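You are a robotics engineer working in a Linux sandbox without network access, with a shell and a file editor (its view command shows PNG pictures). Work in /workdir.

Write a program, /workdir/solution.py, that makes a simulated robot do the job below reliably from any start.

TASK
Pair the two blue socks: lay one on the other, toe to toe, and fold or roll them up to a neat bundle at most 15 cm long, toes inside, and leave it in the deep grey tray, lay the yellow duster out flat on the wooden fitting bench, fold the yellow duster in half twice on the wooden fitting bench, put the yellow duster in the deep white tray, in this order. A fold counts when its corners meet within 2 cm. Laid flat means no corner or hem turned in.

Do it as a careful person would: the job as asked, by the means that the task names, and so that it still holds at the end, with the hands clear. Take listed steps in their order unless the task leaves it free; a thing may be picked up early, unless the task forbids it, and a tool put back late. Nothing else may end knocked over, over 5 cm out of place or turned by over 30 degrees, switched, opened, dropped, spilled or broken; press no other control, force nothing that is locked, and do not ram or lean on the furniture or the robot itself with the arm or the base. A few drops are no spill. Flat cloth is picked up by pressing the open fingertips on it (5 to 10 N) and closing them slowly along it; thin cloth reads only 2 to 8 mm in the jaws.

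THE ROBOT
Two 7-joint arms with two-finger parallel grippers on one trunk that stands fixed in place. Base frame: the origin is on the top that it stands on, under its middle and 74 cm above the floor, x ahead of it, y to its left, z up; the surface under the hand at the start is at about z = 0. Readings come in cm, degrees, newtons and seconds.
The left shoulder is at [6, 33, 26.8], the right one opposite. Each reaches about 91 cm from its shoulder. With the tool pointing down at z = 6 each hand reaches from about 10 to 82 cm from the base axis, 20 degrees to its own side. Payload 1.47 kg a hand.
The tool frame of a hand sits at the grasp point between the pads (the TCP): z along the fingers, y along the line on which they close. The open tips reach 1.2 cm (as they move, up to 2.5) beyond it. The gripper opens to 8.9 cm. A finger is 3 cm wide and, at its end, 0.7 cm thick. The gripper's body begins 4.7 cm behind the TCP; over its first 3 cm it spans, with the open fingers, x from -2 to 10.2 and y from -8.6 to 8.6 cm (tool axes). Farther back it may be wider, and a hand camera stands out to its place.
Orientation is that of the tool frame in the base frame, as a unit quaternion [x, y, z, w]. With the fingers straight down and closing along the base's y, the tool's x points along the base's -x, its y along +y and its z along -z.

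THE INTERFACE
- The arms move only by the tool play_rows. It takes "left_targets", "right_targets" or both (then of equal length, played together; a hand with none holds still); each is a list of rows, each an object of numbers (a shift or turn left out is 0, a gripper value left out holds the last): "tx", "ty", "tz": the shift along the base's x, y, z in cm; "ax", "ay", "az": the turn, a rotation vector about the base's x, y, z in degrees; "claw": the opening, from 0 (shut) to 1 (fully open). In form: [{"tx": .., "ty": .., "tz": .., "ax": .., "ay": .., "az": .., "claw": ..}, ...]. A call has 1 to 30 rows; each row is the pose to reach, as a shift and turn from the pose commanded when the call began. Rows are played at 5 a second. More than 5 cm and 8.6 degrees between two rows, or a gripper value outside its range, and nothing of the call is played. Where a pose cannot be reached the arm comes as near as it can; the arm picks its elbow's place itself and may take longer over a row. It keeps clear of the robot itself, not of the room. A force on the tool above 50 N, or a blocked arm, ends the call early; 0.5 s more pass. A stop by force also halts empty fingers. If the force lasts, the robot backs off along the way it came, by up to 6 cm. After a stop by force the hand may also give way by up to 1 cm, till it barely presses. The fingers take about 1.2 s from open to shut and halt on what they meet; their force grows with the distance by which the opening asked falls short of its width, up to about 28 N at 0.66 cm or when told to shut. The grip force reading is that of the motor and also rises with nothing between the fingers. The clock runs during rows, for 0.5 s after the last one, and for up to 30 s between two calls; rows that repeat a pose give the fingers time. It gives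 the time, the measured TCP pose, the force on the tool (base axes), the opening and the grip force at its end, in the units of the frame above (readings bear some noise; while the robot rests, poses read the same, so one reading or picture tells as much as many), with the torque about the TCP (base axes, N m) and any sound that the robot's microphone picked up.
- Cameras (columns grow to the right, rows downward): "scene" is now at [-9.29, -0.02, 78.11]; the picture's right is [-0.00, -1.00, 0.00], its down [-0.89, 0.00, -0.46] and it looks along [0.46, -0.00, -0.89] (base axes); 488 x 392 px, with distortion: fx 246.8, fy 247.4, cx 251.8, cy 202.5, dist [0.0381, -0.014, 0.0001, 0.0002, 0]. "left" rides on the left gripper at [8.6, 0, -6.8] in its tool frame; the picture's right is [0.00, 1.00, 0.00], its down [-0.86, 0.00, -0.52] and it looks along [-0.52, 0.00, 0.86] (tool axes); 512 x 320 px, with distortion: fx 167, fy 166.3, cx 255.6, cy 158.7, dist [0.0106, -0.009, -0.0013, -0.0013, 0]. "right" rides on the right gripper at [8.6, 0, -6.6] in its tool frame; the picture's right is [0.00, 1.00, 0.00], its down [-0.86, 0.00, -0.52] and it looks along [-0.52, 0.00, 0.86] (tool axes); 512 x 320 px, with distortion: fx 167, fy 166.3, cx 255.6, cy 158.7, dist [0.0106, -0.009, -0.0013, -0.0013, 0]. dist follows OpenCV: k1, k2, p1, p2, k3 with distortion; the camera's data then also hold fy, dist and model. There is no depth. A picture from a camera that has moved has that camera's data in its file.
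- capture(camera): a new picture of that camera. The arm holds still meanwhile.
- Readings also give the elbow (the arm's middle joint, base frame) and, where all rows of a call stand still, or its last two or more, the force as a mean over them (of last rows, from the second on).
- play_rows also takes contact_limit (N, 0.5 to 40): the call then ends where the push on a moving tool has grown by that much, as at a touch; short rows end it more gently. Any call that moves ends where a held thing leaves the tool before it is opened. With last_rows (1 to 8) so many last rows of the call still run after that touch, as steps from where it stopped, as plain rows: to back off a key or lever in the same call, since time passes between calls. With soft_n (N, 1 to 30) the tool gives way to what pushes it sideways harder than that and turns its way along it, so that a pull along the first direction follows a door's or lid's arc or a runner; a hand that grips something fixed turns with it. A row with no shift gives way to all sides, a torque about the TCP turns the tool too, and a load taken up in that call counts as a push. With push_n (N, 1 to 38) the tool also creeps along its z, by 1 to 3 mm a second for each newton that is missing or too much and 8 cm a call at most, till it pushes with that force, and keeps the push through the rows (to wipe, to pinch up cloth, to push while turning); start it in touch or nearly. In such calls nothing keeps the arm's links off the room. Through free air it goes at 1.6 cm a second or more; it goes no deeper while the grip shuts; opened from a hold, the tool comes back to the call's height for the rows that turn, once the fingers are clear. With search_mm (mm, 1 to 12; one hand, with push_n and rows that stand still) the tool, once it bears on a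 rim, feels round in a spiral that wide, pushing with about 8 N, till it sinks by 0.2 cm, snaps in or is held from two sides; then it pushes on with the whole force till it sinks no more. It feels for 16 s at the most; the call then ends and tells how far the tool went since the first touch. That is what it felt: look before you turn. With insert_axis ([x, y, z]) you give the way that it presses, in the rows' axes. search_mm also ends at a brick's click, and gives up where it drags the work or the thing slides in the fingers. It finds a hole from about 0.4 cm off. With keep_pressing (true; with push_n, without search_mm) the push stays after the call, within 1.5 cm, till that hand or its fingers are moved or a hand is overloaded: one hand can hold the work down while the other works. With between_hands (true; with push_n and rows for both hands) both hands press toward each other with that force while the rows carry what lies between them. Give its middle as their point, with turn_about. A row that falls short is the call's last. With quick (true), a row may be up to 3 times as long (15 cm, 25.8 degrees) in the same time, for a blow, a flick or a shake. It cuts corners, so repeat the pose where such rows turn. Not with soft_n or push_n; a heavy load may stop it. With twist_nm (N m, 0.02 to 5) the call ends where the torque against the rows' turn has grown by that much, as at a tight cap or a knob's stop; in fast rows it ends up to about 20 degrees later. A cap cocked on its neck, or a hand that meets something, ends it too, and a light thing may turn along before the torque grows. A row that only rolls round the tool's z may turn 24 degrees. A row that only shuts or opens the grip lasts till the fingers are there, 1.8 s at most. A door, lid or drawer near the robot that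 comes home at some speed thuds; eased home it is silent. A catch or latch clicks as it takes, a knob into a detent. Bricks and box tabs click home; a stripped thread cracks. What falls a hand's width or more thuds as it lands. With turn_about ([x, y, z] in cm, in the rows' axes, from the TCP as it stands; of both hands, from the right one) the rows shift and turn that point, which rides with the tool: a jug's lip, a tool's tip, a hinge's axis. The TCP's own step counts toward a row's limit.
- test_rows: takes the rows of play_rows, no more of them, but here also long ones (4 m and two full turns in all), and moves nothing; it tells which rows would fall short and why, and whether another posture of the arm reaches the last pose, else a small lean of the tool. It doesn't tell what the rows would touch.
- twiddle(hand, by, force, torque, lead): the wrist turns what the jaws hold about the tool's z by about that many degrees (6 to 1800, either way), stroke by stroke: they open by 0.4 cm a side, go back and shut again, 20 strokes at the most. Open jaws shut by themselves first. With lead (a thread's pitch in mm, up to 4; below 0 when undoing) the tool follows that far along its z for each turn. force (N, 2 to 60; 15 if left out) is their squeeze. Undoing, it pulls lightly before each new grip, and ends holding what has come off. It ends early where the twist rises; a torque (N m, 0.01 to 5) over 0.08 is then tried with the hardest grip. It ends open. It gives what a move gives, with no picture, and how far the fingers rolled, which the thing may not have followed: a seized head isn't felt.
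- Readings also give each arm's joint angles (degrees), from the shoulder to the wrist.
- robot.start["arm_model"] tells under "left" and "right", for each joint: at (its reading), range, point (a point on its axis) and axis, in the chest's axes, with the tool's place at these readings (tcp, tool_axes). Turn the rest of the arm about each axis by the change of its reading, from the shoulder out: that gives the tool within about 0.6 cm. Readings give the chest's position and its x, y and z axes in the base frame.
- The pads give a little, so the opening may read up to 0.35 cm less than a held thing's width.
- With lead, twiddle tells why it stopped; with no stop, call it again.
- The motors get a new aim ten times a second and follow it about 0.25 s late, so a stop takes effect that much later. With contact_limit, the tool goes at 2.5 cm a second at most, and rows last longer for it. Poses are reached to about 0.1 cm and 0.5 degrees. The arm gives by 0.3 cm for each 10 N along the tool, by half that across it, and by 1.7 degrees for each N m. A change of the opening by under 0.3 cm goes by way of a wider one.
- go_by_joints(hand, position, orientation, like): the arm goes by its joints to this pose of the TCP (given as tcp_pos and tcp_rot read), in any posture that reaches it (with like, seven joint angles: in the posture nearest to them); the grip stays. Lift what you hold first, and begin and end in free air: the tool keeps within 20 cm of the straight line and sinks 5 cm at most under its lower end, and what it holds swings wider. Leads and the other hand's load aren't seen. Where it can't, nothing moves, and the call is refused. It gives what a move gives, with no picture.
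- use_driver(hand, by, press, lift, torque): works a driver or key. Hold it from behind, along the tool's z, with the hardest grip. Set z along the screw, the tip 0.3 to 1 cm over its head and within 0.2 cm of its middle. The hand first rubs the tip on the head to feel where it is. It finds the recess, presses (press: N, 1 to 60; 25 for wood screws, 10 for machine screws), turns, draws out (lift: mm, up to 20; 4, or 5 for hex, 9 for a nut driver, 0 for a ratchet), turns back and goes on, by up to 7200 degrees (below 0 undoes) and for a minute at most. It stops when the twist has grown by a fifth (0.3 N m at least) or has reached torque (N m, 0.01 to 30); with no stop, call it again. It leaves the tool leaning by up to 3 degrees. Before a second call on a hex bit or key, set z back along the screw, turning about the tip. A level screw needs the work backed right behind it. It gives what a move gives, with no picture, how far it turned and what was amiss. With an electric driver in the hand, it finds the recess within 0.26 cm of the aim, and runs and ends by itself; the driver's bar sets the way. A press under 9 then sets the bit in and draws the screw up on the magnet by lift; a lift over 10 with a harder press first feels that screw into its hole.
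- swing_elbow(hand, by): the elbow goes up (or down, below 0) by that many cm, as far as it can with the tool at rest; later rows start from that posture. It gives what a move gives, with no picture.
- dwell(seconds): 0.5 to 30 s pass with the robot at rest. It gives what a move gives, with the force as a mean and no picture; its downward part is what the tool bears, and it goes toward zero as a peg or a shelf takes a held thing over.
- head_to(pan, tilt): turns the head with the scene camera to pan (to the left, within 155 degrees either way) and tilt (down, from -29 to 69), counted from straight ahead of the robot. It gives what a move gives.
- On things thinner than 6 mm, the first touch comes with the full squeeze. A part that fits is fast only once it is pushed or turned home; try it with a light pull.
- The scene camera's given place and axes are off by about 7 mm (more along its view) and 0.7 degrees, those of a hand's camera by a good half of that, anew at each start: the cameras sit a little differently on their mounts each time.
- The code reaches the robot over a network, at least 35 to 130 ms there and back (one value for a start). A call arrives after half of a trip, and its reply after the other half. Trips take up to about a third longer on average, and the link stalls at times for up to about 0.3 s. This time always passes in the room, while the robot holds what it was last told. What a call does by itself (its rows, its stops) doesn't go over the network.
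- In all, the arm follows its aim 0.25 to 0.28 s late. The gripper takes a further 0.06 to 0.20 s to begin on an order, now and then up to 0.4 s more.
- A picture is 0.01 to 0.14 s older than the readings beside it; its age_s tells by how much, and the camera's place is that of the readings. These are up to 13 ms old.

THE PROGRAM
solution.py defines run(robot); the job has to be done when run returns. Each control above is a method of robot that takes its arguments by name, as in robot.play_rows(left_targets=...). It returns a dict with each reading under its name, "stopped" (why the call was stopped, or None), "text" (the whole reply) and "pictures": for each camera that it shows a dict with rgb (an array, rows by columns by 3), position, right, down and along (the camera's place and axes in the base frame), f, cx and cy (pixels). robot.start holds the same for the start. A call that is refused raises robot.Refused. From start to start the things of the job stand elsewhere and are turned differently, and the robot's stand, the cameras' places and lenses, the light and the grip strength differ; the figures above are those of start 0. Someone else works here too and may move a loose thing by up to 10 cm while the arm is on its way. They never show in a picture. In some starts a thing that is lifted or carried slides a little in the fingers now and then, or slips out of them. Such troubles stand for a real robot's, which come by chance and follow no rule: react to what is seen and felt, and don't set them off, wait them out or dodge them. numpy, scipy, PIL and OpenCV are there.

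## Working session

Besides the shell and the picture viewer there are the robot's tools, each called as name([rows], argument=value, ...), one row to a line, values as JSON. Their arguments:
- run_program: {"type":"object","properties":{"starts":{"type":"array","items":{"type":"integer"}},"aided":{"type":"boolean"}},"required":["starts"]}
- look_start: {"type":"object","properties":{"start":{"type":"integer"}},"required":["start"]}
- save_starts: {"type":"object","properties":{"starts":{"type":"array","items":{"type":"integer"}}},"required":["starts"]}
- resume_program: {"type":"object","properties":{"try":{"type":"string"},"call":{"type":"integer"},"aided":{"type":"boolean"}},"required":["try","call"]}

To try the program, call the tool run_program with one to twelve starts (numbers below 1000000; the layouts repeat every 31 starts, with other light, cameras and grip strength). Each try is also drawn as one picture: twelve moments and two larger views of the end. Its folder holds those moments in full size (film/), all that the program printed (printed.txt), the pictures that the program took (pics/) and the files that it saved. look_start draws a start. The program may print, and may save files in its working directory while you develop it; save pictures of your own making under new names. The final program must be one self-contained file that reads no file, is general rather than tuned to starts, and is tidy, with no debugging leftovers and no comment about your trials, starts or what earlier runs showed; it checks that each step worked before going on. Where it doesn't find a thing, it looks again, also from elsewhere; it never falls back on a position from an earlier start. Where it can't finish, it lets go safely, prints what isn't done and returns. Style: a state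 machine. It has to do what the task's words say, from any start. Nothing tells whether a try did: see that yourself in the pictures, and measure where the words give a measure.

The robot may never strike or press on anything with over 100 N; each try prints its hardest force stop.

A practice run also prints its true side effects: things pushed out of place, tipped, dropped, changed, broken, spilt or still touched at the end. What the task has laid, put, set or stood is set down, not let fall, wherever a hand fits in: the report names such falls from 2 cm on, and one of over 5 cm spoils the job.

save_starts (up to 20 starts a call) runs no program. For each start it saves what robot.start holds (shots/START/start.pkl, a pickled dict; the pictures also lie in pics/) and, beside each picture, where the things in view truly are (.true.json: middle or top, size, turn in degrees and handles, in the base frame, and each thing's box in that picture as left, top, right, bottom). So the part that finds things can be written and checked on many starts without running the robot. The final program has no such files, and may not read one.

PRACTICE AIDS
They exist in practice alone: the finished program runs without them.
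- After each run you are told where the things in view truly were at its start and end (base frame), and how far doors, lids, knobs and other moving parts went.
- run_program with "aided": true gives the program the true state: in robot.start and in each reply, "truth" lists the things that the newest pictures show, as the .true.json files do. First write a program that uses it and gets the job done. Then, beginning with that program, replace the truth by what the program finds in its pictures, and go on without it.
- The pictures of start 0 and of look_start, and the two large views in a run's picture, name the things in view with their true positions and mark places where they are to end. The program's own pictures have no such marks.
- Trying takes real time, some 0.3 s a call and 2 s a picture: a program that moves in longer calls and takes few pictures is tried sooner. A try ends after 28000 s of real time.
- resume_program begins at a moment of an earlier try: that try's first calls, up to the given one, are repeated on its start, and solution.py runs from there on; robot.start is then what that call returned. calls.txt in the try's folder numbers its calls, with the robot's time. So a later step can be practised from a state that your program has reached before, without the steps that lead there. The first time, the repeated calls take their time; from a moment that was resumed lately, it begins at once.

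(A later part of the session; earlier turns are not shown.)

```bash
cd /workdir; cat src/d_plans.py
```

```text
# --------------------------------------------------------------------------------------------
# Plans for the duster
# --------------------------------------------------------------------------------------------

SIDE = 30.0                 # room to allow for the laid-out duster
RUN_UP = 5.0                # how far its hem is dragged when it is laid
HANG = 30.0                 # height at which it is held up
CORNER_JAWS = 4.0           # opening for a pinch at a corner
OVERHANG = 0.5              # how far outside a hem the outer finger starts
SIDE_IN = 1.2               # how far from the hem beside it a corner is pinched
LAND = 3.8                  # how far short of its place a folded-over hem is let go
RIM_ROOM = 0.5              # how far the gripper is to stay from a tray's walls


@dataclass
class Flap:
    """How layers of cloth are taken by their edge and let go again."""
    bite: float             # from the edge to the finger that presses on them
    top: float              # the most that they may stand over the bench
    press: float            # how far they are pressed down
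    thickness: float        # in the shut jaws
    short: float = 0.0      # how far short of the edge's place the jaws stop
    height: float = 2.0     # of the fingertips when they let go
    lean: float = 0.0       # of the fingers then, back toward the crease
    jaws: float = 4.0       # the opening that lets go
    wipe: float = 0.0
    aside: float = 0.0

    def grip(self, hand, edge, inward, side):
        return unwound(hand, Pose(edge + inward * (self.bite - OVERHANG) / 2, 0.0, heading(inward) + side))


HALVED = Flap(bite=5.0, top=1.5, press=0.35, thickness=1.1, short=5.2, height=2.4)
QUARTERED = Flap(bite=5.5, top=3.0, press=0.4, thickness=2.0, height=1.8)
TOES = Flap(bite=4.0, top=1.8, press=0.3, thickness=0.6, short=4.0, height=2.0, lean=30.0)
HEELS = Flap(bite=5.5, top=3.0, press=0.35, thickness=1.0, short=3.5, height=3.0, lean=20.0)
BUNDLE = Flap(bite=6.5, top=4.0, press=0.5, thickness=1.8, height=2.2)


def corner_grip(corner, toward, turn_side):
    """The pinch at a corner that closes across the hem which leads most nearly toward a heading."""
    hem = max((turned(corner.inward, a) for a in (-45, 45)), key=lambda leg: leg @ toward)
    close = np.sqrt(2) * corner.inward - hem
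    return Pose(corner.xy + close * (CORNER_JAWS / 2 - OVERHANG) + hem * SIDE_IN, 0.0, heading(hem * turn_side))


def path_score(room, hand, grip, path):
    """How well one arm can pinch and then follow a path: zero at best."""
    return 3 * min(room.margin(hand, grip, alone=True) - 1.0, 0.0) + room.ease_of({hand: grip}, {hand: path})


def upright_margin(room, hand, xy, axis):
    """The margin for pinching at points with the camera one way or the other along an axis."""
    return np.max([room.margin(hand, unwound(hand, Pose(xy, 0.0, heading(axis * side)))) for side in (-1, 1)], axis=0)


def carry_margin(room, hand, xy, z, axis):
    """The same for carrying, where the hand may lean at a small cost."""
    leans = [room.leaning(hand, unwound(hand, Pose(xy, z, heading(axis * side)))) for side in (-1, 1)]
    return np.max([np.minimum(margin, 1.0) - norm(lean) / 60 for lean, margin in leans], axis=0)


def pair_score(room, stages):
    """How well both arms can take the poses of a two-handed move. The first poses are pinches."""
    scores = []
    for number, poses in enumerate(stages):
        if number == 0:
            scores += [3 * np.minimum(room.margin(hand, pose), 1.0) - 3 for hand, pose in poses.items()]
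        else:
            leans = {hand: room.leaning(hand, pose) for hand, pose in poses.items()}
            scores += [3 * np.minimum(margin, 0.0) - norm(lean) / 30 for lean, margin in leans.values()]
            poses = {hand: replace(pose, lean=leans[hand][0]) for hand, pose in poses.items()}
        scores.append(np.minimum(Arm("left", poses["left"]).gap(Arm("right", poses["right"])) - 3.0, 0.0))
    return np.min(np.broadcast_arrays(*scores), axis=0)


class Sites:
    """Places where both hands can lay the duster out and fold it, with a score for each."""

    def __init__(self, room, keep=500):
        x, y, angle = (v.ravel() for v in np.meshgrid(np.arange(10.0, 75.0, 2.0), np.arange(-45.0, 60.0, 2.0), np.arange(0.0, 360.0, 7.5)))
        centre, ahead = np.stack([x, y], -1), unit(angle)
        across = left_of(ahead) * np.sign(ahead[:, :1])
        use = (across[:, 1] > 0.45) & (room.free(centre) > SIDE / 2)
        centre, ahead, across = centre[use], ahead[use], across[use]
        rim = [(a, b) for a in np.linspace(-SIDE / 2 - RUN_UP / 2, SIDE / 2, 7) for b in np.linspace(-SIDE / 2, SIDE / 2, 7)]
        clear = np.min([room.free(centre + ahead * a + across * b) for a, b in rim], axis=0)
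        use = clear > 1.0
        centre, ahead, across, clear = centre[use], ahead[use], across[use], clear[use]

        def both(margin, along, *z):
            return np.min([margin(room, hand, centre + ahead * along + across * SIGN[hand] * (SIDE / 2 - SIDE_IN), *z, across)
                           for hand in HANDS], axis=0)

        pinch = [both(upright_margin, end * (SIDE / 2 - 1.5)) for end in (1, -1)]
        reach = [both(carry_margin, end * (SIDE / 2 - 2.0), 1.0) for end in (1, -1)]
        lay = np.minimum(both(carry_margin, -SIDE / 2 - RUN_UP, HANG), reach[0])
        fold = np.maximum(np.minimum(pinch[0], reach[1]), np.minimum(pinch[1], reach[0]))
        score = (3 * lay + 3 * np.minimum(fold, 1.0) + np.clip(pinch, -3.0, 2.5).sum(axis=0) / 2
                 + 0.7 * np.minimum(clear, 6.0) + 2 * across[:, 1])
        best = np.concatenate([np.nonzero(way)[0][np.argsort(-score[way])[:keep // 2]] for way in (ahead[:, 0] > 0, ahead[:, 0] <= 0)])
        self.centre, self.ahead, self.across = centre[best], ahead[best], across[best]
        self.score = score[best] - score.max(initial=-np.inf)


@dataclass
class Spread:
    """How to take the duster by two corners and lay it out."""
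    grips: dict
    turns: dict
    centre: np.ndarray
    ahead: np.ndarray
    across: np.ndarray
    height: float = HANG    # at which it is carried there

    def held(self, along, z, gap):
        return {hand: Pose(self.centre + self.ahead * along + self.across * SIGN[hand] * gap / 2, z, self.turns[hand]) for hand in HANDS}

    def hanging(self, gap):
        return self.held(-SIDE / 2 - RUN_UP, HANG, gap)

    def carry(self, grips):
        """The paths from the pinches to where the duster hangs."""
        hem = grips["left"].xy - grips["right"].xy
        gap, swing = norm(hem) - 1.0, wrap(heading(self.across) - heading(hem))
        hang, paths = self.hanging(gap), {hand: [] for hand in HANDS}
        for share, z in ((0.0, 3.0), (0.4, min(self.height, HANG - 5.0)), (0.7, self.height), (1.0, self.height), (1.0, HANG)):
            poses = {hand: grips[hand].toward(hang[hand], share) for hand in HANDS}
            middle = (poses["left"].xy + poses["right"].xy) / 2
            for hand in HANDS:
                paths[hand].append(Pose(middle + unit(heading(hem) + share * swing) * SIGN[hand] * gap / 2, z, poses[hand].turn))
        return paths

    def lay(self, gap):
        """The paths that trail the hanging duster onto the bench."""
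        start, end = -SIDE / 2 - RUN_UP, SIDE / 2 - 1.5
        steps = ((start + 3.0, HANG - 4.5), (end - 17.0, 17.0), (end - 3.0, 3.5), (end, 0.9))
        return {hand: [self.held(along, z, gap)[hand] for along, z in steps] for hand in HANDS}

    def ease(self, room):
        carry, lay, taut = self.carry(self.grips), self.lay(SIDE - 3.0), self.hanging(SIDE - 1.0)
        return room.ease_of(self.grips, {hand: [*carry[hand], taut[hand], *lay[hand]] for hand in HANDS}) - (HANG - self.height) / 10


def spreads(room, sites, corners):
    """The most promising ways to lay the duster out by the corner for each hand, each as its rough
    score, the part of it that does not depend on the arms' reach, and the plan."""
    hem = direction(corners["left"].xy - corners["right"].xy)
    swing = wrap(heading(sites.across) - heading(hem))
    body = np.sign(cross(hem, corners["left"].inward + corners["right"].inward))
    flipped = body * cross(sites.across, sites.ahead) > 0
    for sides in ((-1, -1), (1, -1), (1, 1), (-1, 1)):
        grips = {hand: unwound(hand, corner_grip(corners[hand], -SIGN[hand] * hem, side)) for hand, side in zip(HANDS, sides)}
        pinch = pair_score(room, [grips])
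        if pinch < -4:
            continue
        turns = {hand: wrap(heading(sites.across), grips[hand].turn + swing, 180.0) for hand in HANDS}
        ways = Spread(grips, turns, sites.centre, sites.ahead, sites.across)
        hang = ways.hanging(norm(grips["left"].xy - grips["right"].xy) - 1.0)
        halfway = {hand: replace(grips[hand].toward(hang[hand], 0.4), z=CLEAR) for hand in HANDS}
        merit = (pinch + sites.score + 10 * corners["left"].quality() * corners["right"].quality()
                 - 4.0 * flipped - np.abs(swing) / 90 - norm(hang["left"].xy - grips["left"].xy) / 60)
        score = merit + 2 * pair_score(room, [grips, halfway, hang, ways.held(SIDE / 2 - 1.5, 1.0, SIDE - 2 * SIDE_IN)])
        for i in np.argsort(-score)[:4]:
            yield score[i], merit[i], Spread(grips, {hand: turns[hand][i] for hand in HANDS}, sites.centre[i], sites.ahead[i], sites.across[i])


def plan_spread(room, sites, corners):
    """The best way to lay the duster out by two corners that seem to share a hem; None if there is none."""
    ways = []
    for left, right in permutations([corner for corner in corners if corner.quality() > 0.2], 2):
        hem = left.xy - right.xy
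        skew = max(abs(wrap(heading(left.inward) - heading(-hem))), abs(wrap(heading(right.inward) - heading(hem))))
        same_side = cross(hem, left.inward) * cross(hem, right.inward) > 0
        if 19 < norm(hem) < 33 and direction(hem)[1] > 0.1 and same_side and skew < 100:
            ways += spreads(room, sites, {"left": left, "right": right})
    plans = []
    for _, merit, plan in sorted(ways, key=lambda way: -way[0])[:8]:
        for height in (HANG, 22.0, 15.0):
            ease = replace(plan, height=height).ease(room)
            if ease > -3.5 and merit > -9.0:
                plans.append((merit + 2 * ease, replace(plan, height=height)))
                break
    return best(plans)[1] if plans else None


def fold_path(grip, goal, end_height, end_lean=0.0):
    """The arc along which a pinched hem is carried over to a goal."""
    way = goal - grip.xy
    return [Pose(grip.xy + way * share, max(rise * norm(way), end_height + lift), grip.turn,
                 grip.lean * (1 - share) - direction(way) * end_lean * share)
            for share, rise, lift in ((0.03, 0.0, 1.5), (0.25, 0.28, 0.0), (0.5, 0.38, 0.0), (0.75, 0.28, 0.0), (0.95, 0.0, 2.0), (1.0, 0.0, 0.0))]


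def plan_first_fold(room, corners):
    """The best hem to carry over with both hands: its score, the pinches and where they go."""
    plans = []
    for i in range(4):
        for order in (1, -1):
            source = dict(zip(HANDS, (corners[i], corners[(i + 1) % 4])[::order]))
            target = dict(zip(HANDS, (corners[i - 1], corners[(i + 2) % 4])[::order]))
            hem = direction(source["left"].xy - source["right"].xy)
            over = direction(sum(target[hand].xy - source[hand].xy for hand in HANDS))
            goals = {hand: target[hand].xy - over * LAND - SIGN[hand] * hem * SIDE_IN for hand in HANDS}
            for sides in ((-1, -1), (1, -1), (1, 1), (-1, 1)) if hem[1] > 0.2 else ():
                grips = {hand: unwound(hand, corner_grip(source[hand], -SIGN[hand] * hem, side)) for hand, side in zip(HANDS, sides)}
                paths = {hand: fold_path(grips[hand], goals[hand], 1.0) for hand in HANDS}
                score = pair_score(room, [grips] + [{hand: paths[hand][k] for hand in HANDS} for k in (2, -1)])
                plans.append((score + 0.3 * hem[1], grips, goals))
    return best(plans)


def plan_flap(room, flap, edge, inward, place):
    """The best way to carry an edge over to a place: its score, the hand, the grip and the goal."""
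    plans, goal = [], place - direction(place - edge) * flap.short
    for hand, side in product(HANDS, (-90, 90)):
        grip = flap.grip(hand, edge, inward, side)
        rims = room.off_rims(replace(grip, lean=inward * 8.0), flap.bite + OVERHANG)
        score = path_score(room, hand, grip, fold_path(grip, goal, flap.height, flap.lean)) + 10 * min(rims - RIM_ROOM, 0.0)
        plans.append((score - abs(Arm(hand, grip).roll) / 300, hand, grip, goal))
    return best(plans)


def plan_drag(room, corner):
    """The best way to pull the duster along by a corner, so that it opens and comes to lie where
    both hands reach it: its score, the hand, the pinch and the pose at which the pull ends."""
    ends = Grid((40.0, 10.0), 48.0, 4.0).points.reshape(-1, 2)
    ends = ends[(room.free(ends) > 5.0) & (norm(ends - corner.xy) > 20.0)]
    length, way = norm(ends - corner.xy), direction(ends - corner.xy)
    tails = ends - 24.0 * way
    leftward = way[:, 1:] > 0
    reach = np.minimum(upright_margin(room, "left", np.where(leftward, ends, tails), way),
                       upright_margin(room, "right", np.where(leftward, tails, ends), way))
    lying = np.min([room.free(ends - way * back) - width for back, width in ((0, 6), (8, 10), (16, 14), (24, 14))], axis=0)
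    passing = np.min([room.off_obstacles(ends - way * length[:, None] * share) for share in np.linspace(0, 0.8, 9)], axis=0)
    score = (np.minimum(reach, 4.0) + 0.6 * np.minimum(lying, 0.0) + 0.3 * np.minimum(passing - 12.0, 0.0)
             - 1.5 * (way @ corner.inward) + 2 * np.abs(way[:, 1]) - np.abs(length - 38.0) / 12)
    plans = []
    for hand in HANDS:
        for leg, side in ((45, 1), (45, -1), (-45, 1), (-45, -1)):
            grip = unwound(hand, corner_grip(corner, turned(corner.inward, leg), side))
            end = Pose(ends, 1.0, grip.turn + wrap(heading(-way) - heading(corner.inward)))
            margins = [room.leaning(hand, replace(end, z=z), alone=True)[1] for z in (1.0, CLEAR)]
            total = score + 8 * (min(room.margin(hand, grip, alone=True), room.off_rims(grip, CORNER_JAWS), 0.5) + np.minimum(np.min(margins, axis=0), 0.5))
            plans.append((total.max() - abs(Arm(hand, grip).roll) / 300, hand, grip, end.at(total.argmax())))
    return best(plans)


# --------------------------------------------------------------------------------------------
# Plans for the socks and the trays
# --------------------------------------------------------------------------------------------

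TOE_GRIP = (3.9, 2.7)       # back from the toe and toward the sole: the sock hangs straight from there
TOE_JAWS = 3.0
TOE_SHRINK = 0.6            # by which the pinch leaves a toe shorter
LAY_BIAS = 0.0              # angle by which a sock is laid away from its heel's side
TOES_SHORT = 6.0            # how far short of the cuffs the toes are laid
TOES_ASIDE = 0.0
HEELS_ASIDE = 0.0


def hanging_path(grip, rise, place, lay):
    """Peels a sock off the bench along one heading, and lays it down along another with its held end at a place."""
    up = [(1, 4, 5), (9, 12, 15), (22, 25, 30), (32, 37, 45)]
    down = [(35, 37, 45), (35, 35.5, 45), (20, 21.5, 35), (7, 8.5, 25), (0, 1.2, 20)]
    return [Pose(start.xy + unit(way) * along, z, start.turn, unit(way) * lean)
            for start, way, steps in ((grip, rise, up), (place, lay, down)) for along, z, lean in steps]


@dataclass
class Stack:
    """How one hand lays the upper sock on the lower."""
    hand: str
    grip: Pose
    upper: Sock
    lower: Sock

    def path(self, grip):
        upper, lower = self.upper, self.lower
        place = Pose(lower.on_foot(*TOE_GRIP) + lower.foot * TOE_SHRINK, 0.0, grip.turn + wrap(heading(lower.chord) - heading(upper.chord)))
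        return hanging_path(grip, heading(upper.chord), place, heading(lower.chord) - lower.heel_side * LAY_BIAS)

    def cramped(self, room):
        """The socks whose toes lie too near a tray, each with the hand's lean there and the other sock."""
        ends = ((self.lower, 20.0, self.upper), (self.upper, 0.0, self.lower))
        return [(sock, lean, other) for sock, lean, other in ends if toe_room(room, sock, lean) < RIM_ROOM]


def plan_stack(room, socks):
    """The best way to lay one sock on the other."""
    plans = []
    for hand, side, (upper, lower) in product(HANDS, (-90, 90), (socks, socks[::-1])):
        plan = Stack(hand, unwound(hand, Pose(upper.on_foot(*TOE_GRIP), 0.0, heading(upper.chord) + side)), upper, lower)
        score = path_score(room, hand, plan.grip, plan.path(plan.grip)) + min(room.free(lower.shape.outline).min(), 6.0) / 2
        plans.append((score - abs(Arm(hand, plan.grip).roll) / 300, plan))
    return best(plans)[1]


def plan_lay_out(room, end, inward, sock):
    """The best way to take a sock by an end and lay it out where it lay before: the hand, the pinch and the path."""
    plans = []
    for hand, side in product(HANDS, (-90, 90)):
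        grip = unwound(hand, Pose(end + inward * 2.5, 0.0, heading(inward) + side))
        place = Pose(sock.on_foot(*TOE_GRIP), 0.0, grip.turn + wrap(heading(sock.chord) - heading(inward)))
        path = hanging_path(grip, heading(inward), place, heading(sock.chord))
        plans.append((path_score(room, hand, grip, path) + 10 * min(room.off_rims(grip, TOE_JAWS), 0.0), hand, grip, path))
    return best(plans)[1:]


def toe_room(room, sock, lean, shift=np.zeros(2)):
    """How far the gripper is from the trays when it holds a sock's toe on the bench."""
    return room.off_rims(Pose(sock.on_foot(*TOE_GRIP) + shift, 0.0, heading(sock.chord) + 90, sock.chord * lean), TOE_JAWS)


def plan_draw(room, sock, lean, other):
    """The best way to draw a sock along by its cuff till its toe has room: the hand, the pinch and the shift."""
    shifts = (np.arange(2.0, 12.0)[:, None, None] * unit(heading(sock.chord) + np.arange(-30.0, 31.0, 5.0))).reshape(-1, 2)
    outlines = sock.shape.outline[::5] + shifts[:, None]
    score = (5 * np.minimum(toe_room(room, sock, lean, shifts - 0.5 * direction(shifts)), RIM_ROOM + 0.2) - norm(shifts) / 5
             + np.minimum(room.free(outlines).min(axis=1), 0.5) - np.abs(cross(sock.chord, shifts)) / 3
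             + 2 * np.minimum(other.shape.distance(outlines).min(axis=1), 0.8))
    plans = []
    for hand in HANDS:
        xy = sock.cuff - sock.leg * 2.5
        grip = room.within_reach(hand, Pose(xy, 0.0, heading(xy - SHOULDER[hand][:2])))
        total = score + 3 * np.minimum(room.leaning(hand, grip.shifted(shifts, 1.0), alone=True)[1], 0.0) + path_score(room, hand, grip, [grip])
        plans.append((total.max(), hand, grip, shifts[total.argmax()]))
    return best(plans)[1:]


def lay_path(place, inward, hanging):
    """Lowers what hangs from the jaws and draws it back, so that it comes to lie along inward from a place."""
    return [replace(place, xy=place.xy + inward * ahead, z=place.z + up)
            for ahead, up in ((hanging - 1.0, max(hanging + 2.0, 8.0)), (hanging - 1.5, hanging - 1.5), (0.4 * hanging, 0.55 * hanging), (0.0, 0.0))]


def plan_place(room, hand, tray, flap, size, side, aside):
    """The best way to lay something that is held by an edge square in a tray: its score, the pose
    at which it is let go, and the way that it lies from there. size is its length and width."""
    slack = np.maximum((TRAY_SIDE - size) / 2 - 2.0, 0.0)
    along, across, angle, tilt = (v.ravel() for v in np.meshgrid(*(np.linspace(-1, 1, 5) * most for most in slack),
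                                                                 tray.angle + np.arange(4) * 90.0, np.arange(-20.0, 21.0, 5.0)))
    inward, turn = unit(angle), angle + side
    xy = tray.centre + inward * (along + flap.bite - (size[0] + flap.thickness) / 2)[:, None] + left_of(inward) * (across + aside)[:, None]
    poses = unwound(hand, Pose(xy, flap.height, turn, unit(turn) * tilt[:, None]))
    margin = np.min([room.margin(hand, pose, alone=True) for pose in lay_path(poses, inward, size[0] - flap.bite)], axis=0)
    rims = room.off_rims(poses.shifted(-inward * (flap.jaws - flap.thickness) / 2), flap.jaws)
    score = (3 * np.minimum(margin - 0.5, 0.0) + 5 * np.minimum(rims - RIM_ROOM, 0.0) - np.abs(tilt) / 10 - np.hypot(along, across) / 3
             - np.abs(Arm(hand, poses).roll) / 300)
    return score.max(), poses.at(score.argmax()), inward[score.argmax()]


def plan_stow(room, flap, edge, inward, size, tray, aside):
    """The best way to take something by an edge to a tray: its score, the hand, the grip and the camera's side."""
    plans = []
    for hand, side in product(HANDS, (-90, 90)):
        grip = flap.grip(hand, edge, inward, side)
        rims = room.off_rims(replace(grip, lean=inward * 12.0), flap.bite + OVERHANG)
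        score = (path_score(room, hand, grip, [grip.shifted(up=CLEAR)]) + 10 * min(rims - RIM_ROOM, 0.0)
                 + plan_place(room, hand, tray, flap, size, side, aside)[0])
        plans.append((score - abs(Arm(hand, grip).roll) / 300, hand, grip, side))
    return best(plans)


def plan_lift(room, xy, opening):
    """The best hand and pinch for lifting cloth straight up from a point."""
    plans = []
    for hand in HANDS:
        grips = unwound(hand, Pose(xy, 0.0, np.arange(0.0, 360.0, 15.0)))
        score = (3 * np.minimum(room.margin(hand, grips, alone=True), 1.0) + 10 * np.minimum(room.off_rims(grips, opening), RIM_ROOM)
                 - np.abs(Arm(hand, grips).roll) / 300)
        plans.append((score.max(), hand, grips.at(score.argmax())))
    return best(plans)[1:]


def plan_rest(room, hand, near, z):
    """The pose at a height over the clear place near a point on which a hand can best set cloth down."""
    xy = Grid(near, 60.0, 3.0).points.reshape(-1, 2)
    poses = Pose(xy, 1.0, heading(xy - SHOULDER[hand][:2]))
    margin = np.minimum(room.margin(hand, poses, alone=True), room.leaning(hand, replace(poses, z=z), alone=True)[1])
    return replace(poses.at(np.argmax(np.minimum(room.free(xy), 14.0) + 5 * np.minimum(margin, 0.5) - norm(xy - near) / 10)), z=z)
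```

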